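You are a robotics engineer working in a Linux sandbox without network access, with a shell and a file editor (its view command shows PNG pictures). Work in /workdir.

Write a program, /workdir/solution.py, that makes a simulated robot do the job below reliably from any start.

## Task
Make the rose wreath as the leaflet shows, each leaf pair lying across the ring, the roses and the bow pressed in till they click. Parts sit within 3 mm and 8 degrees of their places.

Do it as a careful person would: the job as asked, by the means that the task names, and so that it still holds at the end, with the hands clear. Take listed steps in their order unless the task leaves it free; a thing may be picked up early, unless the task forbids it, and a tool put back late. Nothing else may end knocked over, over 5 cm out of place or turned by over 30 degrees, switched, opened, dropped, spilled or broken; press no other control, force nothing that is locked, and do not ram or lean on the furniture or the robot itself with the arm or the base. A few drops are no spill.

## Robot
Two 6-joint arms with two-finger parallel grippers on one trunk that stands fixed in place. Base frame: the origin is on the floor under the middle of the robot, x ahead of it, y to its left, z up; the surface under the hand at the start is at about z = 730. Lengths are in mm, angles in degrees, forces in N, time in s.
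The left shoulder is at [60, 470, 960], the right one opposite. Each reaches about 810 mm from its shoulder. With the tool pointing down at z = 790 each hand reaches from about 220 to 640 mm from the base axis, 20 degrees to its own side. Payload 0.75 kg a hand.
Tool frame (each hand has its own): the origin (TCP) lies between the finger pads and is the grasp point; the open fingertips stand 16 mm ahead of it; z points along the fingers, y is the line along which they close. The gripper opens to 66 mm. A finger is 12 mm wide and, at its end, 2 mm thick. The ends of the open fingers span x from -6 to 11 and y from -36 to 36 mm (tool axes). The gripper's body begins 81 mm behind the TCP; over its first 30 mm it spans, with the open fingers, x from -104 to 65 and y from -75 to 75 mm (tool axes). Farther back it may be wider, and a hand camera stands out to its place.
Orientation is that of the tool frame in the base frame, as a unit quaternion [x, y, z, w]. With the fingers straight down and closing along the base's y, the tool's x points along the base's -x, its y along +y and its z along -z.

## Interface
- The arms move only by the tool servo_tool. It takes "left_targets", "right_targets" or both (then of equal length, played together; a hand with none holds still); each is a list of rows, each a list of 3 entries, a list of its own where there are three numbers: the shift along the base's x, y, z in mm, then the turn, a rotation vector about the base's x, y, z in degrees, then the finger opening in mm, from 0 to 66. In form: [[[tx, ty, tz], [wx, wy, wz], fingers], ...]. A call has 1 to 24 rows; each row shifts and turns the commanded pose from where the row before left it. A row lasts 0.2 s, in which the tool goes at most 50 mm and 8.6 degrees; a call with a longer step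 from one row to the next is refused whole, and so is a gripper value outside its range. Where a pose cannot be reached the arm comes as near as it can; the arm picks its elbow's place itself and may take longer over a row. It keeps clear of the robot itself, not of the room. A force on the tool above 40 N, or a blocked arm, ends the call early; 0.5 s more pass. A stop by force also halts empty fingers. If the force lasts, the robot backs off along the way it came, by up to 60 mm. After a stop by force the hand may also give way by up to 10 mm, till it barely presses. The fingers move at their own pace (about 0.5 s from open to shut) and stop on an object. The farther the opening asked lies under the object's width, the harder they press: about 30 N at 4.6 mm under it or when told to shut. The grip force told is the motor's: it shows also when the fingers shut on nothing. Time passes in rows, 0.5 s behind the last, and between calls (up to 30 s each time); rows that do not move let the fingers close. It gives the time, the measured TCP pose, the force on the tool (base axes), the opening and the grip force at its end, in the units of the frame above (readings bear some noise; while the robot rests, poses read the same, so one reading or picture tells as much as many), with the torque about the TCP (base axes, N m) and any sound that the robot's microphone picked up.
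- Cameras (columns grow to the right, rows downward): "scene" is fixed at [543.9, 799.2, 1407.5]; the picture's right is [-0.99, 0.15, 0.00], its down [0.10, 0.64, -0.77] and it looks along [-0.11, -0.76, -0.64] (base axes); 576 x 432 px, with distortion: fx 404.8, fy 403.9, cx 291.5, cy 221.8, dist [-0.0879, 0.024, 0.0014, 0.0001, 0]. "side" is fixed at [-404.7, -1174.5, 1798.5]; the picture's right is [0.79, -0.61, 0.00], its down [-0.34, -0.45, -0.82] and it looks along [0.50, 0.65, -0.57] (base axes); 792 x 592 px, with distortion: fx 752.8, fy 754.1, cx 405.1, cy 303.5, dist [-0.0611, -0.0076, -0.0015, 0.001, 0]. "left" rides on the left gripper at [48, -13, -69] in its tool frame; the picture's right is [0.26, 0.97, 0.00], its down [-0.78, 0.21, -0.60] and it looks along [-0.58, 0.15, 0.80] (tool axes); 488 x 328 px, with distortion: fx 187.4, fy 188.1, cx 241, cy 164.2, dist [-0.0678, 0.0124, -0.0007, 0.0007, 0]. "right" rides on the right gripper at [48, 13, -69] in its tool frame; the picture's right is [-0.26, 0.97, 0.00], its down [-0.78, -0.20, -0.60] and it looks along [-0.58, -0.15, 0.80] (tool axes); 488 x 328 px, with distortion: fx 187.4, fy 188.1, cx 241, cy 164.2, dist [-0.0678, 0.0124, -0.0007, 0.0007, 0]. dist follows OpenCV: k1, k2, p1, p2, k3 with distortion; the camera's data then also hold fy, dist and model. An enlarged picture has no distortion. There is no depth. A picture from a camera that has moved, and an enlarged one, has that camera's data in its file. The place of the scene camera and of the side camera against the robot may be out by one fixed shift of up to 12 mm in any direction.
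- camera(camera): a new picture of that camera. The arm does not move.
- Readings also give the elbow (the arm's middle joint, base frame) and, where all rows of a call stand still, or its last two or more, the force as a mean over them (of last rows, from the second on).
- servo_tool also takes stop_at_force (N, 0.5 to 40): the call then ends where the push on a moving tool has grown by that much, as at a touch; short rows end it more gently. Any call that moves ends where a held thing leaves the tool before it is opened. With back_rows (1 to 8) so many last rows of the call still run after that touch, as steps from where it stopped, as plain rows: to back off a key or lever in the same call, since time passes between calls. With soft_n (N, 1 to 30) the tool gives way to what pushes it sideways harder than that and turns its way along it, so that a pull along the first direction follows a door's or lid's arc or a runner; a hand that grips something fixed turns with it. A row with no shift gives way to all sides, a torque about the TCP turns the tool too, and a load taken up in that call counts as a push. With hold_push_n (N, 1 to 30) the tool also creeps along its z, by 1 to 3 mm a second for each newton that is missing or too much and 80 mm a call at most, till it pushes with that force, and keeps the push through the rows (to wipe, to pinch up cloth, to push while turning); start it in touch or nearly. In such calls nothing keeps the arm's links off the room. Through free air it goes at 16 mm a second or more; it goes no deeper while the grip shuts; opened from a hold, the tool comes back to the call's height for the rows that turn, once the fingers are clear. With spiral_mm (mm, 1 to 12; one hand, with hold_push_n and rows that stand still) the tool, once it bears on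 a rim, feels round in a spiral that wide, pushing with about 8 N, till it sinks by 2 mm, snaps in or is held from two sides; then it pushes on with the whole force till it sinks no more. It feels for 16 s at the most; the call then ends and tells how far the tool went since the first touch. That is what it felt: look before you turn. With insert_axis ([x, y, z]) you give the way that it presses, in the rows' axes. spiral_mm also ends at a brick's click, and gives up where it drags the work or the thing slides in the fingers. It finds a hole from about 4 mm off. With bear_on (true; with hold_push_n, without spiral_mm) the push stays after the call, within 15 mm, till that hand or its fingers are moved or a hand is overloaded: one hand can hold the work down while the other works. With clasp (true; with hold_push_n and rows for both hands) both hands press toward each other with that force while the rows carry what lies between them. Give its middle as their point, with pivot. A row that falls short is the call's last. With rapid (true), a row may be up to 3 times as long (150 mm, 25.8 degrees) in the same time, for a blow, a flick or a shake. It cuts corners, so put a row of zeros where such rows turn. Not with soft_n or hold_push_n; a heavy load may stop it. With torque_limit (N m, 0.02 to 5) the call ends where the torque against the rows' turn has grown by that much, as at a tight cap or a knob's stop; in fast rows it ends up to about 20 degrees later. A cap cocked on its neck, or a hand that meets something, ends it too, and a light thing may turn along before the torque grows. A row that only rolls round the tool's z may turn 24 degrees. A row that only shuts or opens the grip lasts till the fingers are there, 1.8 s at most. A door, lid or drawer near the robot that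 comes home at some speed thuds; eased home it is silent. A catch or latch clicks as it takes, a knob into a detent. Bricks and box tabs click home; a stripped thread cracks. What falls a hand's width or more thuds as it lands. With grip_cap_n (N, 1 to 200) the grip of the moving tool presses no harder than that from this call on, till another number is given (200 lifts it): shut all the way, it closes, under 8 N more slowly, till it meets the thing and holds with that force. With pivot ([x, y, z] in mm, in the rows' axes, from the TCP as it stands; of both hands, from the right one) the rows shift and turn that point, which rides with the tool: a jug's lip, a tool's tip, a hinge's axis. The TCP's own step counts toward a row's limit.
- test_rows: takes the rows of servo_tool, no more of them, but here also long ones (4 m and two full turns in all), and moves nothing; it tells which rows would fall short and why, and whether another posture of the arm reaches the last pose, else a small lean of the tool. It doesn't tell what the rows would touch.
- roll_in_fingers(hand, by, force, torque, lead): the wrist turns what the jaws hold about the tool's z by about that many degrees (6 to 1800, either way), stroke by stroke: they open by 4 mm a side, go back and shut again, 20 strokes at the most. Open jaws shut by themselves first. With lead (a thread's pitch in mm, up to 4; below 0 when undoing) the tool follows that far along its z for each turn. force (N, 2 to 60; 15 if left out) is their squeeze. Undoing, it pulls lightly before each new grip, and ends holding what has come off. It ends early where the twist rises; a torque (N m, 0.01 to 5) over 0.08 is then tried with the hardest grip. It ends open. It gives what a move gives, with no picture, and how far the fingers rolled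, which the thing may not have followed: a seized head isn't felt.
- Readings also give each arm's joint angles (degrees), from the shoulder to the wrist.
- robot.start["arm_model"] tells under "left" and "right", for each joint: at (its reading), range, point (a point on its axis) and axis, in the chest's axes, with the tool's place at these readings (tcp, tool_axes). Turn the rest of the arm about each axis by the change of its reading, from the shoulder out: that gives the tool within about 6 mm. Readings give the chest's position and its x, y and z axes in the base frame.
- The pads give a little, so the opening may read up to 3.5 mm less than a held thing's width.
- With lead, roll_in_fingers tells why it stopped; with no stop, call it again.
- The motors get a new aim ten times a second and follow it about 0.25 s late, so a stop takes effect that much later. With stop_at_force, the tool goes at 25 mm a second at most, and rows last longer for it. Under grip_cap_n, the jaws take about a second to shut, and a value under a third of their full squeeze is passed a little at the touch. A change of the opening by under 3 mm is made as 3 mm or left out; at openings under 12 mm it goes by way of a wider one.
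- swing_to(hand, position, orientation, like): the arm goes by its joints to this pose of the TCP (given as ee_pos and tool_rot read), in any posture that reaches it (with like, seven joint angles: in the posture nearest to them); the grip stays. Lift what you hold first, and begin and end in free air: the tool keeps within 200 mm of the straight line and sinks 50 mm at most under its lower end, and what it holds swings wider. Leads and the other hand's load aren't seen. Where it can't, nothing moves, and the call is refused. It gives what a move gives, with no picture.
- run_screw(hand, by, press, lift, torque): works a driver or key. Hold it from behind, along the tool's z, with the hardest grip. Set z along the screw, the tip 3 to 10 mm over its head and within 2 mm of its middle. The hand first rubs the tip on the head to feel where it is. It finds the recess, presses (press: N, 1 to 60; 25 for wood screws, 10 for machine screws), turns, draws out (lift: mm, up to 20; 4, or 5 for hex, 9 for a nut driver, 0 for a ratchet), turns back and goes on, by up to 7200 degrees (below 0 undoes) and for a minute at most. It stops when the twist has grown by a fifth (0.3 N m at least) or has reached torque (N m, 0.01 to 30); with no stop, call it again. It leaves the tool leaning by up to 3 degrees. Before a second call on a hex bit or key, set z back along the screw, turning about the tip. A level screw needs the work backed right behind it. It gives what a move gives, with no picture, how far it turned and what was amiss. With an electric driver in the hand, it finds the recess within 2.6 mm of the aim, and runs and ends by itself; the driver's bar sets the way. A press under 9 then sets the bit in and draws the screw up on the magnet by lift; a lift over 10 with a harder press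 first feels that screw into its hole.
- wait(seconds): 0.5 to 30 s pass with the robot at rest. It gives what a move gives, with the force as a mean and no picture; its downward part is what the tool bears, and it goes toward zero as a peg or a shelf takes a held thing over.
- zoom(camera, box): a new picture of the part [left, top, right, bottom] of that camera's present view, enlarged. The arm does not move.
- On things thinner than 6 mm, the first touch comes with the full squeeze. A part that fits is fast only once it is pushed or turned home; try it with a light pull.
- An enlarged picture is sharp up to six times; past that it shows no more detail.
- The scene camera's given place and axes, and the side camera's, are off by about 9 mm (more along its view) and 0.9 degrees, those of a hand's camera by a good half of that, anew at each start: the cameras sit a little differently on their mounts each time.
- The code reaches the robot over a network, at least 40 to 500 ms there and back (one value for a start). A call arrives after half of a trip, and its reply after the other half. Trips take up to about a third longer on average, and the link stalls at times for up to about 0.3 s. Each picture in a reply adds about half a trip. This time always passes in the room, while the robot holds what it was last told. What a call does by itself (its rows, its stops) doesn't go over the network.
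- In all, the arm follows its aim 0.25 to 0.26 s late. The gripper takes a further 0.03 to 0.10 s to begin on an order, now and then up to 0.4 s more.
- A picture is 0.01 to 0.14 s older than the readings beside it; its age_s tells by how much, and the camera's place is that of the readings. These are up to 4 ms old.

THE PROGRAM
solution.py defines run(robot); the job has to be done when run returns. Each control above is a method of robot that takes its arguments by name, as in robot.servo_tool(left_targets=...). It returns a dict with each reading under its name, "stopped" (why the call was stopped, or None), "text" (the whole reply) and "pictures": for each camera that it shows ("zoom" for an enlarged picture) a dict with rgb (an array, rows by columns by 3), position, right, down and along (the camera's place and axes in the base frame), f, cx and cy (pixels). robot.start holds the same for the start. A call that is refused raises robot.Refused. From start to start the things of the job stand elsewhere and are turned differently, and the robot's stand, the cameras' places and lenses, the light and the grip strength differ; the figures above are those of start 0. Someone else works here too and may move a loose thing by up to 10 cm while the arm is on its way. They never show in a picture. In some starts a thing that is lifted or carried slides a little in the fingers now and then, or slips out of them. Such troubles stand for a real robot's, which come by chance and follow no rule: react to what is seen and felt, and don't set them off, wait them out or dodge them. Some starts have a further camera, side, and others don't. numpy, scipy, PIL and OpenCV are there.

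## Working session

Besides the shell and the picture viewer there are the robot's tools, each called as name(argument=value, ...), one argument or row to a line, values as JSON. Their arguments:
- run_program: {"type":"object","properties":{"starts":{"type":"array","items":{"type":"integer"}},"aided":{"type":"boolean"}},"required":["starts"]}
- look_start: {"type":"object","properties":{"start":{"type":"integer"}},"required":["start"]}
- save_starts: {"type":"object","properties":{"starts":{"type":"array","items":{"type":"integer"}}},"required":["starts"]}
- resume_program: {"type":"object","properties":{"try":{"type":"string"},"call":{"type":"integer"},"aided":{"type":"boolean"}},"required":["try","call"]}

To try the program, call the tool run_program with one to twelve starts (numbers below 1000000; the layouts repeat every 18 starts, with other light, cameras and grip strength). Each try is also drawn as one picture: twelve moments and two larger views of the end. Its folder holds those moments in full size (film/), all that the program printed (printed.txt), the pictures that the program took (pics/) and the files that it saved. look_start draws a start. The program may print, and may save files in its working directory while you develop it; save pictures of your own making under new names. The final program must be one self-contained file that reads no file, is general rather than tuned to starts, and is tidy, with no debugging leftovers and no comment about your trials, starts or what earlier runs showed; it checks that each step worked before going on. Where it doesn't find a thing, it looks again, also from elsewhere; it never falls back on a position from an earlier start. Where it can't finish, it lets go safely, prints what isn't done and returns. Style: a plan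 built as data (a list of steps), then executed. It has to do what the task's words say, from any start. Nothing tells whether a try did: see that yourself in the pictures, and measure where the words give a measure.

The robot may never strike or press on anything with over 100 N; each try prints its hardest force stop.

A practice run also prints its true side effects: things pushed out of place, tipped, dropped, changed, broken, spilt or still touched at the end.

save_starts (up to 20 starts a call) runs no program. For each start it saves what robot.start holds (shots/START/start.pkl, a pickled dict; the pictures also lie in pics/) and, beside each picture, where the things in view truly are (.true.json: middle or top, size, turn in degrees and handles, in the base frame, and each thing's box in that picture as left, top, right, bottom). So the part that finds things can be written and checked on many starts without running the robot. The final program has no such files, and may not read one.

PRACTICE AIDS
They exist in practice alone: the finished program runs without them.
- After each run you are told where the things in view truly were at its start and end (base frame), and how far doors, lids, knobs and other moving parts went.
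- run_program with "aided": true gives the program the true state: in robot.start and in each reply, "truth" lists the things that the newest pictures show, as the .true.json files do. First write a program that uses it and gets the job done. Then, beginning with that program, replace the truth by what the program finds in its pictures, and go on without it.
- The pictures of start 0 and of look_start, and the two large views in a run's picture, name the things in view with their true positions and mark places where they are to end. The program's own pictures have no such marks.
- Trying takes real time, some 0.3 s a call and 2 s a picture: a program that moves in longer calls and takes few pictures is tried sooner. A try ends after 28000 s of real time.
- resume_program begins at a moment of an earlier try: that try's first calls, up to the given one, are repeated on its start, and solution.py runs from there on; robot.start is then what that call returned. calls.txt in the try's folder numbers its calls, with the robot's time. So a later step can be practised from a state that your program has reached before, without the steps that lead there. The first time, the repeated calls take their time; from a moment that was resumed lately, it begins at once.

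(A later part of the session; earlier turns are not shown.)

```bash
cd /workdir && cat src/40_ring.py src/45_bench.py src/50_setup.py src/60_finding.py
```

```text
# ---------------------------------------------------------------- the ring as the frame of the job

def level_grid(centre, half, step):
    """World points of a level square round the centre, and their offsets from it."""
    ticks = np.arange(-half, half + step / 2, step)
    offsets = np.stack(np.meshgrid(ticks, ticks, indexing="ij"), -1)
    return centre + np.concatenate([offsets, np.zeros(offsets.shape[:2] + (1,))], -1), offsets


def match_band(view, label, centre, radii, rim, search, step):
    """Where near the centre a level band of this material shows best, and its contrast with the rim round it."""
    half = step * np.ceil((radii[1] + rim) / step)
    world, offsets = level_grid(centre, half + search, step)
    values, seen = view.sample(view.score(label), world)
    radius = np.linalg.norm(level_grid(centre, half, step)[1], axis=-1)
    band = ramp(radius, radii[0] - step / 2, radii[0] + step / 2) * ramp(radius, radii[1] + step / 2, radii[1] - step / 2)
    around = (1 - band) * (radius < radii[1] + rim) * (radius > (radii[0] - rim if label == FOAM else radii[1] - 1))
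    means = []
    for mask in (band.astype(np.float32), around.astype(np.float32)):
        area = cv2.matchTemplate(seen.astype(np.float32), mask, cv2.TM_CCORR)
        least = mask.sum() * (0.35 if label == FOAM else 0.9)
        means.append(np.where(area > least, cv2.matchTemplate(values * seen, mask, cv2.TM_CCORR) / (area + 1e-3), np.nan))
    contrast = np.nan_to_num(means[0] - means[1])
    i, j = np.unravel_index(np.argmax(contrast), contrast.shape)
    if min(i, j) == 0 or max(i, j) == len(contrast) - 1:
        return centre, 0.0
    near = contrast[i - 1:i + 2, j - 1:j + 2]
    fine = [(line[0] - line[2]) / 2 / min(line[0] - 2 * line[1] + line[2], -1e-6) for line in (near[:, 1], near[1])]
    return centre + [*((np.array([i, j]) + fine - (len(contrast) - 1) / 2) * step), 0], float(contrast[i, j])


def find_eyelet(view, hole, search):
    """The pixel of the brass eyelet near this point, or None."""
    if not view.sample(view.score(BRASS), hole[None])[1][0]:
        return None
    place, contrast = match_band(view, BRASS, hole, (3.8, EYELET_RADIUS), 2.5, search, 0.4)
    (green, seen) = view.sample(view.score(FOAM), place + 9.5 * circle(12))
    return view.project(place) if contrast > 0.35 and seen.any() and green[seen].mean() > 0.6 else None


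def balance_colours(view, centre):
    """Sets the camera's white balance from the board inside the ring."""
    colours, seen = view.sample(view.rgb.astype(np.float32), level_grid(centre, 40, 4)[0])
    if seen.sum() > 40:
        gain = BOARD_COLOUR / np.median(colours[seen], axis=0)
        view.arm.colour_gain = (gain / gain[1]).astype(np.float32)
        view.scores.clear()


def loop_heading(views_and_centres):
    """Direction from the ring's middle to its red hanging loop."""
    angles = np.arange(360)
    redness = np.zeros(360)
    for view, centre in views_and_centres:
        points = centre - 6 * UP + np.arange(120, 146, 2.0)[:, None, None] * circle(360)
        values, seen = view.sample(view.score(RED), points)
        redness += np.minimum((values * seen).sum(0), 3)
    window = np.abs(wrap(angles[:, None] - angles)) <= 8
    best = np.argmax((window @ redness + 2) * (1.5 + np.cos(np.radians(angles))))
    weights = window[best] * (redness + 1e-6)
    return float(wrap(best + weights @ wrap(angles - best) / weights.sum()))


def sight_eyelets(view, holes, search):
    """Pairs of a hole and the pixel where its eyelet shows."""
    found = [(hole, find_eyelet(view, hole, search)) for hole in holes]
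    return [(hole, pixel) for hole, pixel in found if pixel is not None]


def register_ring(view, ring):
    """Eyelets in a picture whose camera pose is still rough."""
    centre, contrast = match_band(view, FOAM, ring.p, RING_RADII, 14, 75, 3)
    if contrast < 0.4:
        return []
    holes = ring.place(HOLE_CIRCLE * circle(HOLE_COUNT))
    spins = np.arange(-12.5, 13, 1.0)
    brass = []
    for spin in spins:
        around = centre + HOLE_CIRCLE * circle(HOLE_COUNT, heading(ring.R[:, 0]) + spin)
        values, seen = view.sample(view.score(BRASS), around[:, None] + 4.5 * circle(8))
        brass.append((values * seen).sum())
    around = centre + HOLE_CIRCLE * circle(HOLE_COUNT, heading(ring.R[:, 0]) + spins[np.argmax(brass)])
    found = [(hole, find_eyelet(view, guess, 10)) for hole, guess in zip(holes, around)]
    return [(hole, pixel) for hole, pixel in found if pixel is not None]


def calibrate_joints(arm, sightings):
    """Fits the arm's errors to (view, eyelets) sightings; gives the median miss in mm."""
    def misses(x):
        parts = []
        for view, eyelets in sightings:
            holes, pixels = map(np.array, zip(*eyelets))
            local = (arm.pose(view.joints, Errors(arm.shoulder, x)) @ arm.mount).local(holes)
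            parts.append(((view.pixels(local) - pixels) * local[:, 2:] / view.f).ravel())
        return np.concatenate(parts)

    x = arm.errors.shares
    for scale in (None, 2.0, 0.7):
        weight = 1 / 2 if scale is None else 2 / np.sqrt(1 + (misses(x) / scale) ** 2)
        x = least_squares(lambda y: np.r_[misses(y) * weight, y], x, max_nfev=8).x
    arm.errors = Errors(arm.shoulder, x)
    return float(np.median(np.abs(misses(x))))


def calibrate_mount(arm, views):
    """Fits the camera's place on the gripper to the fingers' outline in pictures of one box with changing backgrounds."""
    view, fingers = views[0], finger_mesh(views[0].opening)
    view.scores = {"rgb": np.max([v.balanced for v in views], axis=0)}
    mount = MOUNTS[arm.side]
    best = (-1, mount)
    for shift in (0 * UP, *(9 * mount.R.T), *(-9 * mount.R.T)):
        start = mount.shifted(shift)
        x, found = fit_outline([view], fingers, [FINGER], lambda x, _: start.nudged(x).local(fingers.vertices),
                               [8, 8, 8, 0.4, 0.4, 0.4], (45, 35, 25, 16, 10, 6, 4, 3, 3))
        best = max(best, (found, start.nudged(x)), key=lambda pair: pair[0])
    arm.mount = best[1]
    return best[0]


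# ---------------------------------------------------------------- room for the hands

# In the ring's frame: x from, x to, y from, y to, top.
FIXTURES = ((-167, 157, -402, 402, BOARD_TOP), (-136, 82, -240, -210, RING_TOP), (-136, 20, -355, -325, RING_TOP),
            (-121, 81, 260, 290, RING_TOP), (-121, 81, 340, 370, RING_TOP), (-121, -89, 184, 216, RING_TOP))
LEAFLET_FOOT, LEAFLET_HALF_WIDTH, LEAFLET_RISE = 165.0, 230.0, 1.73
PARTS_TOP = 779.0
PLATFORM_FRONT, PLATFORM_TOP = 195.0, 838.0


class Relief:
    """Heights over a level grid, to tell how far a hand stays above things."""

    def __init__(self, frame, half, step, floor):
        self.frame, self.half, self.step = frame, np.array(half), step
        self.x, self.y = np.meshgrid(*(np.arange(-h, h + step / 2, step) for h in half), indexing="ij")
        self.heights = np.full(self.x.shape, floor, np.float32)

    def cells(self, points):
        at = np.round((self.frame.local(points)[..., :2] + self.half) / self.step).astype(int)
        return tuple(np.moveaxis(np.clip(at, 0, np.array(self.heights.shape) - 1), -1, 0))

    def add(self, points):
        np.maximum.at(self.heights, self.cells(points), points[:, 2])

    def widen(self, margin):
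        size = 2 * round(margin / self.step) + 1
        self.heights = cv2.dilate(self.heights, cv2.getStructuringElement(cv2.MORPH_ELLIPSE, (size, size)))
        return self

    def gaps(self, points):
        return points[..., 2] - self.heights[self.cells(points)]

    def gap(self, points):
        return float(self.gaps(points).min())


def bench_relief(ring, things=()):
    """The table, the board with its holders, the ring, the leaflet, the robot's platform and other things."""
    relief = Relief(ring, (400, 700), 2.0, TABLE_TOP)
    x, y, heights = relief.x, relief.y, relief.heights
    for x0, x1, y0, y1, top in FIXTURES:
        heights[(x0 <= x) & (x <= x1) & (y0 <= y) & (y <= y1)] = top
    heights[np.abs(np.hypot(x, y) - HOLE_CIRCLE) <= RING_RADII[1] - HOLE_CIRCLE] = RING_TOP
    leaflet = (x > LEAFLET_FOOT) & (np.abs(y) < LEAFLET_HALF_WIDTH)
    heights[leaflet] = np.minimum(TABLE_TOP + LEAFLET_RISE * (x[leaflet] - LEAFLET_FOOT + 5), 1005)
    heights[ring.place(np.stack([x, y, 0 * x], -1))[..., 0] < PLATFORM_FRONT] = PLATFORM_TOP
    for points in things:
        relief.add(points)
    return relief.widen(4)


@lru_cache(maxsize=None)
def hand_points(opening=WIDE_OPEN, closing=0):
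    """Points of the fingers' sweep between two openings, the gripper's body, the camera and the wrist."""
    points = []
    for z in (16, 13, 10, 6, 1, -5, -12, -19, -38, -58):
        x0, x1, inner, outer = finger_section(z)
        across = np.linspace(closing / 2 + inner, opening / 2 + outer, 6)
        points.append(grid(np.linspace(x0, x1, 4), np.r_[-across, across], [z]))
    body = grid(np.linspace(-104, 65, 14), np.linspace(-75, 75, 13), [-81])
    rims = grid([-104, 65], np.linspace(-75, 75, 13), [-96, -111])
    camera = grid([30, 48, 64], np.linspace(-32, 32, 6), [-60])
    wrist = [55 * circle(12) + z * UP for z in (-150, -210)]
    return np.vstack([*points, body, rims, camera, *wrist])


def in_sight(relief, camera, point):
    """Whether nothing stands between the camera and the neighbourhood of the point."""
    length = np.linalg.norm(camera - point)
    return relief.gap(point + np.arange(70, length, 4)[:, None] * (camera - point) / length) > 4


def vantage(arm, relief, point, distance, swing, tilt):
    """A pose in reach and clear of things from which the camera sees the point, as near as may be to the one asked."""
    options = sorted(((more_tilt, farther, share) for more_tilt in (0, -12, 10, -24, 20, 30, 40) for farther in (0, 40, 90, 160)
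                      for share in (1, 0.5, 0)), key=lambda option: abs(option[0]) / 10 + option[1] / 30 + 3 * (1 - option[2]))
    for more_tilt, farther, share in options:
        pose = arm.viewpoint(point, distance + farther, arm.azimuth(point) + share * swing, tilt + more_tilt)
        if (arm.margin(pose) > 5 and pose.p[2] > PARTS_TOP + 40 and relief.gap(pose.place(hand_points())) > 20
                and in_sight(relief, (pose @ arm.mount).p, point)):
            return pose
    raise Setback(f"the {arm.side} hand has no place from which to look at {np.round(point)}")


RING_AREA = np.array([470.0, 0.0, RING_TOP])
CALIBRATION_VIEWS = ((230, 0, 15), (210, -55, 25), (215, 60, 5), (200, 25, 42), (260, -25, -8), (190, 85, 28),
                     (200, -85, 10), (300, 0, 35))
FINGER_BOX = (104, 30, 384, 218)


def park(arm):
    rest = Pose([260, 400 * arm.sign, 980], tool_axes(-20 * arm.sign, 0))
    if np.linalg.norm(arm.pose().p - rest.p) > 60:
        arm.travel(rest)


def glimpse_ring(arm, area):
    """A picture of the ring and its middle, or None."""
    for ahead, aside in ((0, 0), (70, 0), (-70, 0), (0, 110), (0, -110)):
        point = area + [ahead, aside, 0]
        poses = (arm.viewpoint(point, 380, 0.5 * arm.azimuth(point), tilt) for tilt in (15, 22, 30, 38))
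        pose = next((pose for pose in poses if arm.margin(pose) > 4), None)
        if pose is None:
            continue
        arm.travel(pose)
        view = arm.look()
        centre, contrast = match_band(view, FOAM, area, RING_RADII, 14, 240, 4)
        if contrast > 0.4:
            balance_colours(view, centre)
            return arm.look_at(centre, 340), centre
    return None


def locate_ring(arms):
    glimpses = []
    for arm in arms:
        glimpses.append(glimpse_ring(arm, RING_AREA))
        park(arm)
    if None in glimpses:
        raise Setback("the ring is not to be seen")
    yaw = loop_heading(glimpses)
    return Pose(np.mean([centre for _, centre in glimpses], axis=0), about_z(yaw if abs(yaw) > 10 else 0))


def calibrate(arm, ring):
    """Fits the camera's mount to the fingers, and the arm's errors to the ring's eyelets seen from many sides."""
    views, finger_views = [], []
    for distance, swing, tilt in CALIBRATION_VIEWS:
        for nearer in (0, 40, 80, 120):
            azimuth = arm.azimuth(ring.p)
            pose = arm.viewpoint(ring.p - nearer * circle(1, azimuth)[0], distance, azimuth + swing, tilt)
            pose = pose.shifted(max(865 - pose.p[2], 0) * UP)
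            if arm.margin(pose) > 4 and ring.local(pose.p)[0] < 60:
                arm.move(pose, floor=880)
                finger_views.append(arm.look(FINGER_BOX))
                views.append(arm.look_at(ring.p, 250))
                break
    park(arm)
    finger_views.append(arm.look(FINGER_BOX))
    if calibrate_mount(arm, finger_views) < 0.3:
        raise Setback(f"the {arm.side} camera does not make out its fingers")
    holes = ring.place(HOLE_CIRCLE * circle(HOLE_COUNT))
    for search in (None, 5):
        sightings = []
        for view in views:
            view.camera, view.finger_mask = arm.pose(view.joints) @ arm.mount, None
            eyelets = register_ring(view, ring) if search is None else sight_eyelets(view, holes, search)
            if len(eyelets) >= 3:
                sightings.append((view, eyelets))
        if len(sightings) < 3 or calibrate_joints(arm, sightings) > 1.5:
            raise Setback(f"the {arm.side} camera does not make out the ring's eyelets")


def fit_ring(ring, holes, seen):
    """The ring's pose in which these of its own points come to lie where they are seen, and the worst miss."""
    model, found = (np.array(points)[:, :2] @ [1, 1j] for points in (holes, seen))
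    spin = np.exp(1j * np.angle(np.vdot(model - model.mean(), found - found.mean())))
    middle = found.mean() - spin * model.mean()
    return (Pose([middle.real, middle.imag, ring.p[2]], about_z(np.angle(spin, deg=True))),
            np.abs(middle + spin * model - found).max())


def track_ring(arm, ring):
    """The ring's pose by a fresh look at its free eyelets, in case it has been moved."""
    glimpse = glimpse_ring(arm, ring.p)
    if glimpse is None:
        return ring
    view, rough = glimpse[0], Pose(glimpse[1], ring.R)
    eyelets = register_ring(view, rough)
    if len(eyelets) < 3:
        return ring
    holes, pixels = map(np.array, zip(*eyelets))
    holes, seen = rough.local(holes), view.on_level(pixels, RING_TOP)
    moved, miss = fit_ring(ring, holes, seen)
    return moved if miss < 3 and np.linalg.norm(ring.place(holes) - seen, axis=1).mean() > 4 else ring


# ---------------------------------------------------------------- finding the loose parts

SIGHT_LEVEL, MOSAIC_STEP = 757.0, 2.0
VIEW_PAIRS = (((30, 25), (-30, 5)), ((-55, 20), (45, 0)), ((75, 15), (0, -12)), ((-80, 10), (10, 35)))
USUAL_AREA = {LEAF: 1200, PINK_ROSE: 1600, RED_ROSE: 1600, BOW: 2400}


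@dataclass(eq=False)
class Sighting:
    """A patch of a part's colour on the table: its points, at the height of the part's top."""

    kind: Kind
    footprint: np.ndarray

    @property
    def point(self):
        return np.r_[self.footprint.mean(0)[:2], SIGHT_LEVEL]

    def aim(self, number):
        """Where to look for the part: at the middle first, then toward one edge or another."""
        edge = self.footprint[np.argmax(self.footprint @ circle(1, 137 * number)[0])]
        return self.point + 0.5 * (number > 0) * (edge - self.point) * [1, 1, 0]

    @property
    def share(self):
        return len(self.footprint) * MOSAIC_STEP ** 2 / USUAL_AREA[self.kind]


def colour_mosaics(views, world, off_ring):
    """For each kind, how much these points look like it, each in the view that sees it most steeply."""
    mosaics, steepest = np.zeros((len(KINDS),) + off_ring.shape, np.float32), np.full(off_ring.shape, 0.45)
    for view in views:
        values = np.array([view.sample(view.score(kind.colours[0]), world)[0] for kind in KINDS])
        buds, seen = view.sample(view.score(BUD), world)
        values[KINDS.index(LEAF)] = np.maximum(values[KINDS.index(LEAF)], off_ring * buds)
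        steepness = seen * (view.camera.p[2] - SIGHT_LEVEL) / np.linalg.norm(world - view.camera.p, axis=-1)
        mosaics, steepest = np.where(steepness > steepest, values, mosaics), np.maximum(steepest, steepness)
    return mosaics


def spot_parts(views, ring, seated):
    """The patches that may be loose parts."""
    x, y = np.meshgrid(np.arange(-240, 260, MOSAIC_STEP), np.arange(-570, 570, MOSAIC_STEP), indexing="ij")
    world = ring.place(np.stack([x, y, 0 * x + SIGHT_LEVEL - ring.p[2]], -1))
    searched = ((x < LEAFLET_FOOT) | (np.abs(y) > LEAFLET_HALF_WIDTH + 15)) & (world[..., 0] > PLATFORM_FRONT + 20)
    mosaics = colour_mosaics(views, world, np.abs(np.hypot(x, y) - HOLE_CIRCLE) > 34)
    prevailing = np.argmax([cv2.GaussianBlur(mosaic, (0, 0), 4) * (0.7 if kind is PINK_ROSE else 1)
                            for kind, mosaic in zip(KINDS, mosaics)], axis=0)
    loop = ring.place(grid(np.arange(122, 146, 3), np.arange(-12, 13, 3), [0]))
    sightings = []
    for index, kind in enumerate(KINDS):
        alike = ROSES if kind in ROSES else (kind,)
        free = np.ones(x.shape, np.uint8)
        for points in [pose.place(kind.mesh.vertices) for other, pose in seated if other in alike] + [loop] * (kind in ROSES):
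            free[tuple(np.round((ring.local(points)[:, :2] - [x[0, 0], y[0, 0]]) / MOSAIC_STEP).astype(int).T)] = 0
        mask = cv2.erode(free, np.ones((13, 13))) * ((mosaics[index] > 0.5) & (prevailing == index) & searched)
        mask = cv2.morphologyEx(mask, cv2.MORPH_OPEN, np.ones((2, 2)))
        count, numbers = cv2.connectedComponents(cv2.dilate(mask, cv2.getStructuringElement(cv2.MORPH_ELLIPSE, (11, 11))))
        rise = PARTS_TOP - 6 * (kind is LEAF) - SIGHT_LEVEL
        sightings += [Sighting(kind, world[(numbers == number) & (mask > 0)] + rise * UP) for number in range(1, count)]
    return [sighting for sighting in sightings if 0.12 < sighting.share < 5]


def postures(kind):
    """The rests in which a part may be found, each with its rotations."""
    for tilt, bearing in kind.rests:
        for yaw in range(0, kind.symmetry if tilt % 180 == 0 else 360, 20):
            yield (tilt, bearing), about_z(yaw) @ leaning(tilt, bearing)


def silhouettes(view, kind, pose):
    """For each of the part's colours, the pixels that it covers."""
    numbers, _ = draw(view, view.camera.local(pose.place(kind.mesh.vertices)), kind.mesh.faces)
    return np.array([np.r_[False, kind.mesh.labels == label][numbers] for label in kind.colours], np.float32)


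def covered(view, mesh, pose):
    numbers, _ = draw(view, view.camera.local(pose.place(mesh.vertices)), mesh.faces)
    return cv2.dilate((numbers > 0).astype(np.uint8), np.ones((9, 9))) > 0


def evidence(view, kind, ring, seated):
    """For each of the kind's colours and each pixel: from 1 (that colour) to -1 (another one).

    It is 0 behind the fingers, and where the ring or a seated part accounts for the colour.
    """
    known = np.any([view.hidden] + [covered(view, other.mesh, pose) for other, pose in seated], axis=0)
    signs = [np.minimum(2 * view.score(label) - 1, ~(known | (label == BUD) & covered(view, RING_MESH, ring)))
             for label in kind.colours]
    return np.array(signs, np.float32) * ~view.hidden


def has_own_colour(kind, pose, views):
    """Whether the part's colour prevails over those of the other kinds inside its outline."""
    amounts = np.zeros(len(KINDS))
    for view in views:
        inside = silhouettes(view, kind, pose).any(0) & ~view.hidden
        amounts += [np.max([view.score(label) for label in other.colours], axis=0)[inside].sum() for other in KINDS]
    return KINDS[np.argmax(amounts)] is kind


def rough_poses(kind, point, views, signs):
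    """The poses near the point in which the part best covers its colours: the few best, and the best of each rest."""
    def coarse(image, border):
        return np.pad(cv2.resize(image, None, fx=0.25, fy=0.25, interpolation=cv2.INTER_AREA), border)

    search, rim = 34, 3
    middles = point * [1, 1, 0] + grid(np.arange(-42, 43, 2), np.arange(-42, 43, 2), np.arange(738, 790, 3))
    shifts = [np.round((view.project(middles) - view.project(point)) / 4).astype(int).clip(-search, search) for view in views]
    images = [[coarse(image, search + rim) for image in sign] for sign in signs]
    guesses = []
    for rest, R in postures(kind):
        total = 0
        for view, layers, (across, down) in zip(views, images, (shift.T + search for shift in shifts)):
            for image, shape in zip(layers, silhouettes(view, kind, Pose(point - R @ kind.middle, R))):
                shape = coarse(shape, rim)
                template = 1.5 * shape - 0.5 * cv2.dilate(shape, np.ones((5, 5)))
                total = total + cv2.matchTemplate(image, template, cv2.TM_CCORR)[down, across]
        guesses.append((total.max(), rest, Pose(middles[np.argmax(total)] - R @ kind.middle, R)))
    guesses.sort(key=lambda guess: -guess[0])
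    return [pose for rank, (_, rest, pose) in enumerate(guesses)
            if rank < 6 or all(rest != other for _, other, _ in guesses[:rank])]


def recognise(kind, point, views, ring, seated):
    """The pose of the loose part that the views show near the point, and the share of its outline found."""
    signs = [evidence(view, kind, ring, seated) for view in views]
    fits = []
    for guess in rough_poses(kind, point, views, signs):
        pose, found = refine_pose(kind, guess, views, 5, 6, 12, (14, 10, 6, 4, 3))
        if all(np.linalg.norm(pose.place(kind.middle) - at.place(other.middle)) > 10 for other, at in seated):
            fits.append((pose, found, sum((silhouettes(view, kind, pose) * sign).sum() for view, sign in zip(views, signs))))
    if not fits:
        return None, 0.0
    fullest = max(max(cover for _, _, cover in fits), 1)
    return max(fits, key=lambda fit: fit[1] + 0.5 * fit[2] / fullest)[:2]


def survey_views(arm, ring, aside):
    """Pictures of the arm's side of the table; aside moves the viewpoints for a second look."""
    views, relief = [], bench_relief(ring)
    for ahead in (110, -20, -150):
        point = ring.place([ahead, (320 + aside) * arm.sign, 0])
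        point[0] = max(point[0] + aside / 4, PLATFORM_FRONT + 65)
        try:
            arm.travel(vantage(arm, relief, point, 320, -arm.azimuth(point), 0))
            views.append(arm.look())
        except Setback as trouble:
            print(f"  a view is left out: {trouble}")
    return views


def two_views(arm, relief, point, number):
    """Pictures of the point from two sides; each number gives other ones."""
    views = []
    arm.grip = WIDE_OPEN
    for swing, tilt in VIEW_PAIRS[number % len(VIEW_PAIRS)]:
        arm.travel(vantage(arm, relief, point, 165, swing, tilt))
        views.append(arm.look_at(point, 130))
    return views
```

```bash
cd /workdir && cat src/70_planning.py
```

```text
# ---------------------------------------------------------------- choosing grasps, places and lookouts

PINCH_POINT, FINGERTIP = np.array([2.0, 0.0, 11.0]), np.array([2.5, 0.0, 16.0])
STEM_LENGTH, RELEASE_PLAY = 13.0, 9.0


@dataclass(eq=False)
class Grasp:
    """The tool's pose in a part's frame: as it comes in, and once the fingers have closed."""

    cost: float
    pinch: Pinch
    open: Pose
    closed: Pose


@dataclass(eq=False)
class Place:
    """Where a part is to go: its pose there, and the hole's number if it is one."""

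    pose: Pose
    hole: int = None
    cost: float = 0.0
    topples: bool = False


@dataclass(eq=False)
class Route:
    """Which arm takes a part how, and where to."""

    cost: float
    arm: Arm
    grasp: Grasp
    place: Place = None


def cheapest_first(options):
    return sorted((option for option in options if option.cost < np.inf), key=lambda option: option.cost)


def fingers_meet(points, narrowest, widest, margin):
    """Whether the fingers, between two openings, come within the margin of any of these points of the tool's frame."""
    x, y, z = points.T
    x0, x1, inner, outer = finger_section(z)
    return np.any((z < 16 + margin) & (x0 - margin < x) & (x < x1 + margin)
                  & (narrowest / 2 + inner - margin < np.abs(y)) & (np.abs(y) < widest / 2 + outer + margin))


def pinch_grasps(kind, pinch):
    """The ways to pinch a part so without the fingers meeting the rest of it."""
    frail = kind.mesh.surface[np.linalg.norm(kind.mesh.surface[:, :2], axis=1) > pinch.width / 2 + 1]
    fits = sorted((abs(height - pinch.heights[0]) / 4 + (1.5 - margin) / 2, height, margin)
                  for height in pinch.heights for margin in (1.5, 1.0, 0.4))
    for spin, pitch in grid(pinch.spins, pinch.pitches):
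        R = tool_axes(spin, pitch)
        for cost, height, margin in fits:
            closed = Pose(height * UP - R @ PINCH_POINT, R)
            if not fingers_meet(closed.local(frail), pinch.narrowest, pinch.opening, margin):
                cost += pinch.cost + 0.5 * (kind is LEAF) * np.sin(np.radians(spin)) ** 2
                for roll in pinch.rolls:
                    rolled = closed.nudged(np.r_[0, 0, 0, roll * circle(1, spin)[0]], PINCH_POINT)
                    yield Grasp(cost + (roll / 12) ** 2, pinch, rolled, closed)
                break


@lru_cache(maxsize=None)
def grasps(kind):
    return [grasp for pinch in kind.pinches for grasp in pinch_grasps(kind, pinch)]


def between_fingers(kind, tool, margin=0):
    """The points of a part that the closing fingers would meet, in the tool's frame; tool is in the part's frame."""
    points = tool.local(kind.mesh.surface)
    x, _, z = points.T
    x0, x1, _, _ = finger_section(z)
    return points[(z < 16 + margin) & (x0 - margin < x) & (x < x1 + margin)]


def centred(tool, points):
    """The tool's pose shifted so that these points of its frame lie midway between the fingers."""
    return tool.shifted(tool.R[:, 1] * (points[:, 1].min() + points[:, 1].max()) / 2)


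def straddles(kind, degrees):
    """Grasps astride a blade or loop in which the closing fingers turn the part by degrees."""
    options = []
    for wing in kind.wings:
        for half, spin, pitch in grid((0, 180), range(-45, 46, 15), SETTING_PITCHES):
            R = tool_axes(half + spin, pitch)
            tool = Pose(wing - R @ PINCH_POINT, R)
            met = between_fingers(kind, tool)
            lever, width = np.linalg.norm(tool.place(met)[:, :2], axis=1).min(), round(np.ptp(met[:, 1]))
            before = Pose(R=about_z(degrees)) @ centred(tool, met)
            opening = round(2 * np.abs(between_fingers(kind, before)[:, 1]).max() + 9)
            if lever > 11 and opening < WIDE_OPEN:
                cost = (spin / 30) ** 2 + max(18 - lever, 0) / 4
                options.append(Grasp(cost, Pinch(width, opening, width, 0), before, centred(tool, met)))
    return options


def strain(arm, relief, tool, pinch, opening):
    """How hard it is for the arm to work at this pose: 0 is easy, infinity impossible."""
    lean = np.degrees(np.arccos(np.clip(-tool.axis[2], -1, 1)))
    margin = arm.margin(tool) if lean < 65 else 0
    if margin > 0:
        margin = min(margin, arm.margin(tool.backed(45)) + 2, arm.margin(tool.shifted(60 * UP)) + 2)
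    if margin <= 0:
        return np.inf
    gap = relief.gap(tool.place(hand_points(opening, max(pinch.least, 0))))
    if gap < (-2 if tool.p[2] > RING_TOP + 15 else 1):
        return np.inf
    return ((max(16 - margin, 0) / 10) ** 2 + max(3 - margin, 0) + (max(8 - gap, 0) / 6) ** 2 + max(2 - gap, 0) / 2
            + (lean / 35) ** 2)


def picking_strain(arm, relief, pose, grasp):
    return strain(arm, relief, pose @ grasp.open, grasp.pinch, grasp.pinch.opening)


def best_place(arm, relief, pinch, tool, places, limit=np.inf):
    """The cost and the place to which the arm can best bring a part; tool is the hand's pose in the part's frame."""
    best = limit, None
    for place in cheapest_first(places):
        if place.cost >= best[0]:
            break
        cost = place.cost + strain(arm, relief, (place.pose @ tool).shifted(2 * UP), pinch, pinch.width + RELEASE_PLAY)
        if cost < best[0]:
            best = cost, place
    return best


def in_range(arms, point):
    return [arm for arm in arms if np.linalg.norm(point - arm.shoulder) < 820]


def ways_to_pick(arms, relief, pose, choices):
    """Routes, as yet without a place, for those of the grasps that an arm can make on the part at this pose."""
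    return cheapest_first(Route(grasp.cost + picking_strain(arm, relief, pose, grasp), arm, grasp)
                          for arm in in_range(arms, pose.p) for grasp in choices)


def snatch(kind, R, handle, depth):
    """The grasp that closes on all there is of a part across this point, which lies depth mm ahead of the TCP.

    It is the dearer the more the part bulges beside the fingers' middle; None if the part is too wide there.
    """
    tool = Pose(handle - R @ [2, 0, depth], R)
    gripped, beside = between_fingers(kind, tool, 1), between_fingers(kind, tool, 6)
    core = gripped[np.abs(gripped[:, 0] - 2) < 4]
    if len(core) == 0 or np.ptp(gripped[:, 1]) > 50:
        return None
    width, tool = round(np.ptp(gripped[:, 1])), centred(tool, gripped)
    bulge = np.ptp(beside[:, 1]) - np.ptp(core[:, 1])
    cost = min(bulge, 24) / 3 + ((depth - 11) / 4) ** 2 + np.linalg.norm(handle - kind.middle) / 10
    return Grasp(cost, Pinch(width, width + 12, 0.5 * width - 7, 10), tool, tool)


def ways_to_snatch(arms, relief, kind, pose):
    """Routes, as yet without a place, that take hold of the part anyhow, only to get it out of where it lies."""
    routes = []
    for arm in in_range(arms, pose.p):
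        for lean, roll, depth in grid((0, 15, 30, 45), range(0, 360, 15), (11, 14, 17)):
            R = pose.R.T @ tool_axes(arm.azimuth(pose.p), lean) @ about_z(roll)
            routes += [Route(grasp.cost + picking_strain(arm, relief, pose, grasp), arm, grasp)
                       for grasp in (snatch(kind, R, np.array(handle), depth) for handle in kind.handles) if grasp]
    return cheapest_first(routes)


def best_route(picks, relief, places, limit):
    """The easiest way to take a part to one of the places, if there is one under the cost limit."""
    best, least = None, min((place.cost for place in places), default=np.inf)
    for pick in picks:
        if pick.cost + least >= limit:
            break
        more, place = best_place(pick.arm, relief, pick.grasp.pinch, pick.grasp.closed, places, limit - pick.cost)
        if place is not None:
            best, limit = Route(pick.cost + more, pick.arm, pick.grasp, place), pick.cost + more
    return best


def hole_mouth(ring, hole):
    return ring.place(HOLE_CIRCLE * circle(HOLE_COUNT)[hole])


def seats(ring, kind, hole):
    foot = hole_mouth(ring, hole) - STEM_LENGTH * UP
    return [Place(Pose(foot, ring.R @ about_z(hole * 360 / HOLE_COUNT + spin)), hole) for spin in kind.turns]


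def free_spot(arms, relief, ring, room):
    """Among the spots of the board with about so much room round them, the one that both arms reach best."""
    spots = ring.place(grid(np.arange(-150, 136, 15), np.arange(-200, 201, 10), [BOARD_TOP - RING_TOP]))
    free = cv2.distanceTransform((relief.heights <= BOARD_TOP).astype(np.uint8), cv2.DIST_L2, 3) * relief.step
    far = np.max([np.linalg.norm((spots - arm.shoulder)[:, :2], axis=1) for arm in arms], axis=0)
    cramped = np.maximum(room - free[relief.cells(spots)], 0)
    near_base, near_edge = np.maximum(PLATFORM_FRONT + 130 - spots[:, 0], 0), ring.local(spots)[:, 0] < -140
    return spots[np.argmin(far + 3 * cramped + cramped ** 2 + 1.5 * near_base + 25 * near_edge)]


def resting(kind, spot, R):
    """The pose of a part that is turned so and touches the board with its middle over the spot."""
    return Pose(spot - (R @ kind.middle) * [1, 1, 0] - (kind.mesh.vertices @ R[2]).min() * UP, R)


def stopovers(arms, relief, kind, spot, goals, toll):
    """Ways to rest a part on the spot; each costs the toll and what it then takes to bring the part to a goal."""
    endings = cheapest_first(Route(grasp.cost + best_place(arm, relief, grasp.pinch, grasp.closed, goals)[0], arm, grasp)
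                             for arm in arms for grasp in grasps(kind))

    def onward(pose):
        best = 14.0
        for ending in endings:
            if ending.cost >= best:
                break
            best = min(best, ending.cost + picking_strain(ending.arm, relief, pose, ending.grasp))
        return best

    places = []
    for tilt, bearing, risk in kind.stops:
        poses = [resting(kind, spot, about_z(yaw) @ leaning(tilt, bearing)) for yaw in range(0, 360, 20)]
        costs = np.array([onward(pose) for pose in poses])
        costs = toll + risk + 0.6 * costs + 0.2 * (np.roll(costs, 1) + np.roll(costs, -1))
        places += [Place(pose @ Pose(R=about_z(spin)), cost=cost) for pose, cost in zip(poses, costs)
                   for spin in range(0, 360 if tilt else 1, kind.symmetry)]
    return places


def toppling_places(kind, spot, tool, limit=np.inf):
    """Ways under the cost limit to let a part topple onto the spot, best from little height and right way up.

    tool is the hand's pose in the part's frame.
    """
    places = []
    for lean, roll in grid((0, 15, -15, 30, -30, 40, -40, 48, -48, 55, -55), (0, 18, -18)):
        R = tool_axes(0, lean) @ turn([roll, 0, 0]) @ tool.R.T
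        cost = kind.toppling_cost(R[2]) + abs(roll) / 30
        if cost < limit:
            lying = resting(kind, spot, R).shifted(-spot)
            places += [Place(Pose(spot + drop * UP, about_z(yaw)) @ lying, cost=cost + drop / 8, topples=True)
                       for yaw, drop in grid(range(0, 360, 30), (2, 10, 25))]
    return places


def toppling_route(picks, relief, kind, spot, limit):
    """The easiest way to take a part and let it topple onto the spot, if there is one under the cost limit."""
    best = None
    for pick in picks:
        if pick.cost >= limit:
            break
        route = best_route([pick], relief, toppling_places(kind, spot, pick.grasp.closed, limit - pick.cost), limit)
        if route:
            best, limit = route, route.cost
    return best


def way_out(ring, relief, overhangs, part, hand):
    """The level shift that takes a held part out from under those that are seated, lest it lift the ring.

    overhangs, part and hand are their points.
    """
    roof = Relief(ring, (200, 200), 2.0, 0)
    for points in overhangs:
        roof.add(points)
    roof.widen(2)

    def cost(shift):
        caught, rubbing = roof.gaps(part + shift) < -2, relief.gaps(np.vstack([part, hand]) + shift) < -3
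        return 400 * caught.mean() + 10 * caught.any() + 200 * rubbing.mean() + np.linalg.norm(shift) / 4

    if roof.gap(part) >= -2:
        return np.zeros(3)
    return min((distance * way for distance in range(0, 33, 4) for way in circle(16)), key=cost)


def pressing_pose(arm, relief, point):
    """An upright and easy pose in which the fingertips bear on the point, and the point of the tool that does."""
    options = []
    for lean in range(0, 55, 3):
        R = tool_axes(arm.azimuth(point), lean)
        edge = FINGERTIP + [min(lean / 2.3, 4.8), 0, 0]
        tool = Pose(point - R @ edge, R)
        margin = min(arm.margin(tool), arm.margin(tool.backed(30)) + 2)
        if margin > 1 and relief.gap(tool.place(hand_points(8.0))) > -3:
            options.append((lean / 30 + (max(13 - margin, 0) / 8) ** 2, lean, tool, edge))
    if not options:
        raise Setback(f"the {arm.side} hand cannot press at {np.round(point)}")
    return min(options)[2:]


def lookout(observer, relief, tool, part, point, things):
    """A pose from which the observer sees the point under a part that the other hand, at this tool pose, holds.

    part and things are points that may be in the way.
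    """
    hand = tool.place(hand_points())
    others, blockers = cKDTree(hand), np.vstack([hand, part, *things]) - point
    best = (np.inf, None)
    for swing, elevation, distance in grid(np.arange(-75, 76, 15), (30, 24, 36, 42), (330, 380, 440, 520)):
        azimuth = observer.azimuth(point) + swing
        pose = observer.viewpoint(point, distance, azimuth, 60 - elevation, gaze=30)
        sight = (pose @ observer.mount).p - point
        sight /= np.linalg.norm(sight)
        cost = distance / 200 + abs(elevation - 30) / 20 + (swing / 80) ** 2 + 0.6 * abs(sight @ tool.R[:, 0])
        if cost >= best[0] or observer.margin(pose) < 5:
            continue
        own = pose.place(hand_points())
        along = blockers @ sight
        clear = np.linalg.norm(blockers - along[:, None] * sight, axis=1)[along > 8].min()
        cost += max(9 - clear, 0) / 2
        if (cost < best[0] and relief.gap(own) > 22 and in_sight(relief, (pose @ observer.mount).p, point)
                and others.query(own[::3])[0].min() > 55):
            best = (cost, pose)
    if best[1] is None:
        raise Setback(f"the {observer.side} hand has no place from which to watch")
    return best[1]
```

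```bash
cd /workdir && cat src/80_handling.py
```

```text
# ---------------------------------------------------------------- taking, setting and pressing a part

PECK_LEADS = (0, 0, 0, 1.2, -1.2, 0, 0, 2, -2, 0, 1, -1, 0, 2.8, -2.8, 0, 1.5, -1.5)
PRESS_FORCES, PRESS_LEADS = (5, 10, 14, 17, 20, 23, 27), (0, 2, -1.5, 3.5, 0, 1, -3, 2.5)


def settle(arm, tool, tolerance, pace=8.0, tries=5):
    """Moves till the fingertips are within the tolerance of where this tool pose has them."""
    for _ in range(tries):
        if arm.move(tool, pace):
            raise Setback(f"the {arm.side} hand was stopped on its way")
        miss = np.linalg.norm(arm.pose().place(FINGERTIP) - tool.place(FINGERTIP))
        if miss < tolerance:
            return
    if miss > tolerance + 2.5:
        raise Setback(f"the {arm.side} hand stays {miss:.0f} mm off its aim")


class Hold:
    """A part in the fingers: its pose in the tool's frame, and how much more the foam is squashed than they tell.

    offset leads from where the holding arm reckons the part to where the other arm's camera sees it.
    """

    def __init__(self, arm, kind, pinch, held):
        self.arm, self.kind, self.pinch, self.held = arm, kind, pinch, held
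        self.squash, self.offset, self.depth_doubt = 0.0, np.zeros(3), 2.5

    @property
    def pose(self):
        return (self.arm.pose() @ self.held).shifted(self.offset)

    @property
    def filled(self):
        return self.arm.opening > self.pinch.least

    def tool_for(self, pose):
        return pose.shifted(-self.offset) @ self.held.inverse()

    def shape(self, held, squash):
        points, middle = held.place(self.kind.mesh.vertices), held.place(self.kind.middle)
        points[:, 1] = middle[1] + (points[:, 1] - middle[1]) * (min((self.arm.opening + 1.5) / self.pinch.width, 1) - squash)
        return points

    def fit(self, own, side, guess, slack):
        tool, middle = self.arm.pose(), self.kind.middle

        def offset(x):
            return self.offset if side is None else self.offset + side.camera.R @ x[7:]

        def place(x, view):
            points = self.shape(guess.nudged(x, middle), self.squash + x[6] / 20)
            return self.arm.mount.local(points) if view is own else view.camera.local(tool.place(points) + offset(x))

        spread = np.r_[slack * np.array([2, 1, 2, 3, 6, 3]), 2, [] if side is None else [2.5, 2.5, self.depth_doubt]]
        x, found = fit_outline([own] if side is None else [own, side], self.kind.mesh, self.kind.colours + (STEM,),
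                               place, spread, (24, 16, 10, 6, 4, 3))
        return found, guess.nudged(x, middle), self.squash + x[6] / 20, offset(x)

    def shows_in(self, own):
        """Whether the fingers leave enough of the part for the hand's own camera to judge by."""
        points = self.arm.mount.local(self.shape(self.held, self.squash))
        return sum(len(at) for _, at, _, _ in outline(own, points, self.kind.mesh, self.kind.colours)) > 25

    def sight(self, side=None, guesses=()):
        """Measures the part afresh in the hand's own camera, and in a view from the side if there is one."""
        own = self.arm.look_at((self.arm.pose() @ self.held).place(self.kind.middle), 100)
        if side is not None:
            side.hide_fingers(self.arm.pose().shifted(self.offset), self.arm.opening)
        elif self.filled and not self.shows_in(own):
            return
        fits = [self.fit(own, side, guess, 1.0) for guess in (self.held, *guesses)]
        if max(fit[0] for fit in fits) < 0.6:
            slips = ([0, 0, 6, 0, 0, 0], [6, 0, 0, 0, 0, 0], [-6, 0, 0, 0, 0, 0], [0, 0, 0, 0, 22, 0], [0, 0, 0, 0, -22, 0])
            fits += [self.fit(own, side, self.held.nudged(np.array(slip), self.kind.middle), 2.0) for slip in slips]
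        found, held, squash, offset = max(fits, key=lambda fit: fit[0])
        if found < 0.35 or not self.filled:
            raise Setback(f"the {self.kind.name} is not in the fingers as it should be")
        self.held, self.squash, self.offset = held, squash, offset
        if side is not None:
            self.depth_doubt = 0.2

    def bring(self, goal, height, pace=4.0, touching=False):
        """Moves the stem's tip to this height over the goal; the hand only turns if the part is clearly askew."""
        goal, here = goal.shifted(height * UP), self.pose
        if touching or np.linalg.norm(turn_of(goal.R @ here.R.T)) < 2:
            goal = Pose(goal.p, here.R)
        stopped = self.arm.move(self.tool_for(goal), pace, touching=touching)
        if stopped:
            raise Setback(f"the {self.kind.name} could not be brought to its place: {stopped}")

    def twist(self, degrees, sink=0.0):
        """Turns the part round the upright through its stem's tip, and lowers it."""
        here = self.pose
        self.arm.move(self.tool_for(Pose(here.p - sink * UP, about_z(degrees) @ here.R)), 2.5, touching=True)

    def release(self):
        """Opens the fingers by degrees, so that the part can settle between them, and draws the hand back."""
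        openings = self.pinch.width + np.array([1.5, 1.5, 1.5, 5, 5, RELEASE_PLAY])
        self.arm.relax()
        self.arm.grip = float(openings[-1])
        self.arm.run_rows([[[0, 0, 0], [0, 0, 0], float(opening)] for opening in openings])
        self.arm.move(self.arm.pose().backed(32), pace=6)


def approach(route, kind, pose):
    """Brings the open fingers round the part at this pose, with a last look on the way. Gives its pose as seen then."""
    arm, tool = route.arm, route.grasp.open
    arm.grip = route.grasp.pinch.opening
    arm.travel((pose @ tool).backed(55))
    settle(arm, (pose @ tool).backed(24), 3.0)
    pose, found = refine_pose(kind, pose, [arm.look_at(pose.place(kind.middle), 115)], 3, 1.5, 3)
    if found < 0.3:
        raise Setback(f"the {kind.name} is no longer where it was seen")
    settle(arm, (pose @ tool).backed(7), 2.0, pace=5)
    settle(arm, pose @ tool, 1.5, pace=4)
    return pose


def grip(route, kind, pose):
    """Closes the fingers on the part at this pose."""
    arm, pinch = route.arm, route.grasp.pinch
    pose = approach(route, kind, pose)
    arm.set_grip(0, rows=8, grip_cap_n=pinch.force)
    hold = Hold(arm, kind, pinch, arm.pose().inverse() @ pose)
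    if not hold.filled:
        hold.release()
        raise Setback(f"the {kind.name} got away from the closing fingers")
    return hold


def push_round(route, kind, pose, degrees):
    """Turns a part in its hole by closing the fingers on a blade or loop, without a squeeze. Gives its likely pose."""
    arm, goal = route.arm, heading(pose.R[:, 0]) + degrees
    pose = approach(route, kind, pose)
    pose, _ = refine_pose(kind, pose, [arm.look_at(pose.place(kind.middle), 115)], (2, 2, 1), 1, 3)
    pose = Pose(pose.p, about_z(goal - heading(pose.R[:, 0])) @ pose.R)
    met = between_fingers(kind, pose.inverse() @ arm.pose())
    if len(met):
        arm.set_grip(np.clip(np.ptp(met[:, 1]) - 0.5, 13, arm.grip), rows=3)
        arm.set_grip(route.grasp.pinch.opening)
    arm.move(arm.pose().backed(32), pace=6)
    return pose


def twist_round(route, kind, pose, degrees):
    """Turns a part in its hole with the hand that grips it. Gives the pose that it should then have."""
    hold = grip(route, kind, pose)
    try:
        hold.sight()
        hold.twist(wrap(heading(pose.R[:, 0]) + degrees - heading(hold.pose.R[:, 0])))
        return Pose(pose.p, about_z(heading(hold.pose.R[:, 0])))
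    finally:
        hold.release()


def feed_stem(hold, observer, goal):
    """Feeds the stem into the hole in light pecks, each aimed by the observer's camera.

    goal is the part's pose with its tip in the hole's mouth; gives it as the observer has seen it.
    The camera tells distance least well, so a peck that lands on the ring corrects it, and later pecks vary it.
    """
    hold.bring(goal, 11, pace=8)
    trend = np.zeros(3)
    for peck, lead in enumerate(PECK_LEADS):
        side = observer.look_at(goal.p + 12 * UP, 85)
        eyelet = find_eyelet(side, goal.p, 5 if peck else 12)
        if eyelet is not None:
            goal = Pose(side.on_level(eyelet, RING_TOP), goal.R)
        elif peck == 0:
            raise Setback("the hole is not where it was")
        aim = goal.shifted(lead * circle(1, heading(goal.p - side.camera.p))[0])
        hold.sight(side)
        if np.linalg.norm((hold.pose.p - aim.p)[:2]) > 2 or np.linalg.norm(turn_of(aim.R @ hold.pose.R.T)) > 3:
            hold.bring(aim, 6)
        sunk = -np.inf
        for depth in (4.5, 7.5, 10.5, 13):
            hold.bring(aim.shifted(-trend), -depth, pace=2.5, touching=True)
            side = observer.look_at(goal.p + 12 * UP, 85)
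            hold.sight(side)
            before, sunk = sunk, RING_TOP - hold.pose.p[2]
            if sunk > 3.8:
                return goal
            aside = np.linalg.norm((hold.pose.p - aim.p)[:2])
            if sunk < before + 0.4 or sunk < 0.4 and (aside > 1.3 or hold.arm.force[2] > 3.5):
                break
        trend = np.clip(trend + 0.4 * (hold.pose.p - aim.p) * [1, 1, 0], -1.5, 1.5)
        correction = side.on_level(side.project(hold.pose.p), RING_TOP + 0.3) - hold.pose.p
        hold.offset = hold.offset + 0.6 * correction / max(np.linalg.norm(correction) / 2, 1)
        hold.bring(goal, 7)
    raise Setback(f"the stem of the {hold.kind.name} does not find the hole")


def plumb(hold, observer, pose):
    """Holds the part upright just over the pose, by the observer's camera."""
    hold.bring(pose, 10, pace=8)
    for height in (5, 4):
        hold.sight(observer.look_at(pose.p + 16 * UP, 90))
        hold.bring(pose, height)


def press(arm, relief, kind, pose, lead):
    """Presses straight down on a part's top with the fingertips, harder and harder till it clicks. Tells if it did.

    lead moves the fingertips so many mm away from the arm's base.
    """
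    tool, edge = pressing_pose(arm, relief, pose.place(kind.crown))
    arm.grip = kind.pinches[0].opening
    if angle_between(arm.pose().axis, tool.axis) > 25 or np.linalg.norm(arm.pose().p - tool.p) > 60:
        arm.travel(tool.backed(30))
    settle(arm, tool.backed(22), 3.0)
    pose, found = refine_pose(kind, pose, [arm.look_at(pose.place(kind.middle), 115)], (3, 3, 1.5), 1.5, 4)
    if found < 0.4:
        raise Setback(f"the {kind.name} is no longer where it was set")
    top, heard = pose.place(kind.crown) + lead * circle(1, arm.azimuth(pose.p))[0], arm.link.clicks
    tool, against = tool.shifted(top - tool.place(edge)), np.zeros(3)
    arm.grip = 8.0
    settle(arm, tool.shifted(7 * UP), 1.5, pace=4)
    arm.move(tool, pace=3, touching=True)
    for force in PRESS_FORCES if kind.clicks else (3,):
        drift = arm.pose().place(edge) - top
        against = np.clip(against - drift * [0.8, 0.8, 0], -8, 8)
        if drift[2] < -8 or arm.bear(tool.shifted(against + drift * UP), edge, -force * UP) or arm.link.clicks > heard:
            break
    arm.bear(tool, edge, 0 * UP)
    arm.move(tool.shifted(6 * UP), pace=4, touching=True)
    arm.grip = kind.pinches[0].opening
    arm.move(tool.shifted(12 * UP).backed(18), pace=8)
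    return arm.link.clicks > heard
```

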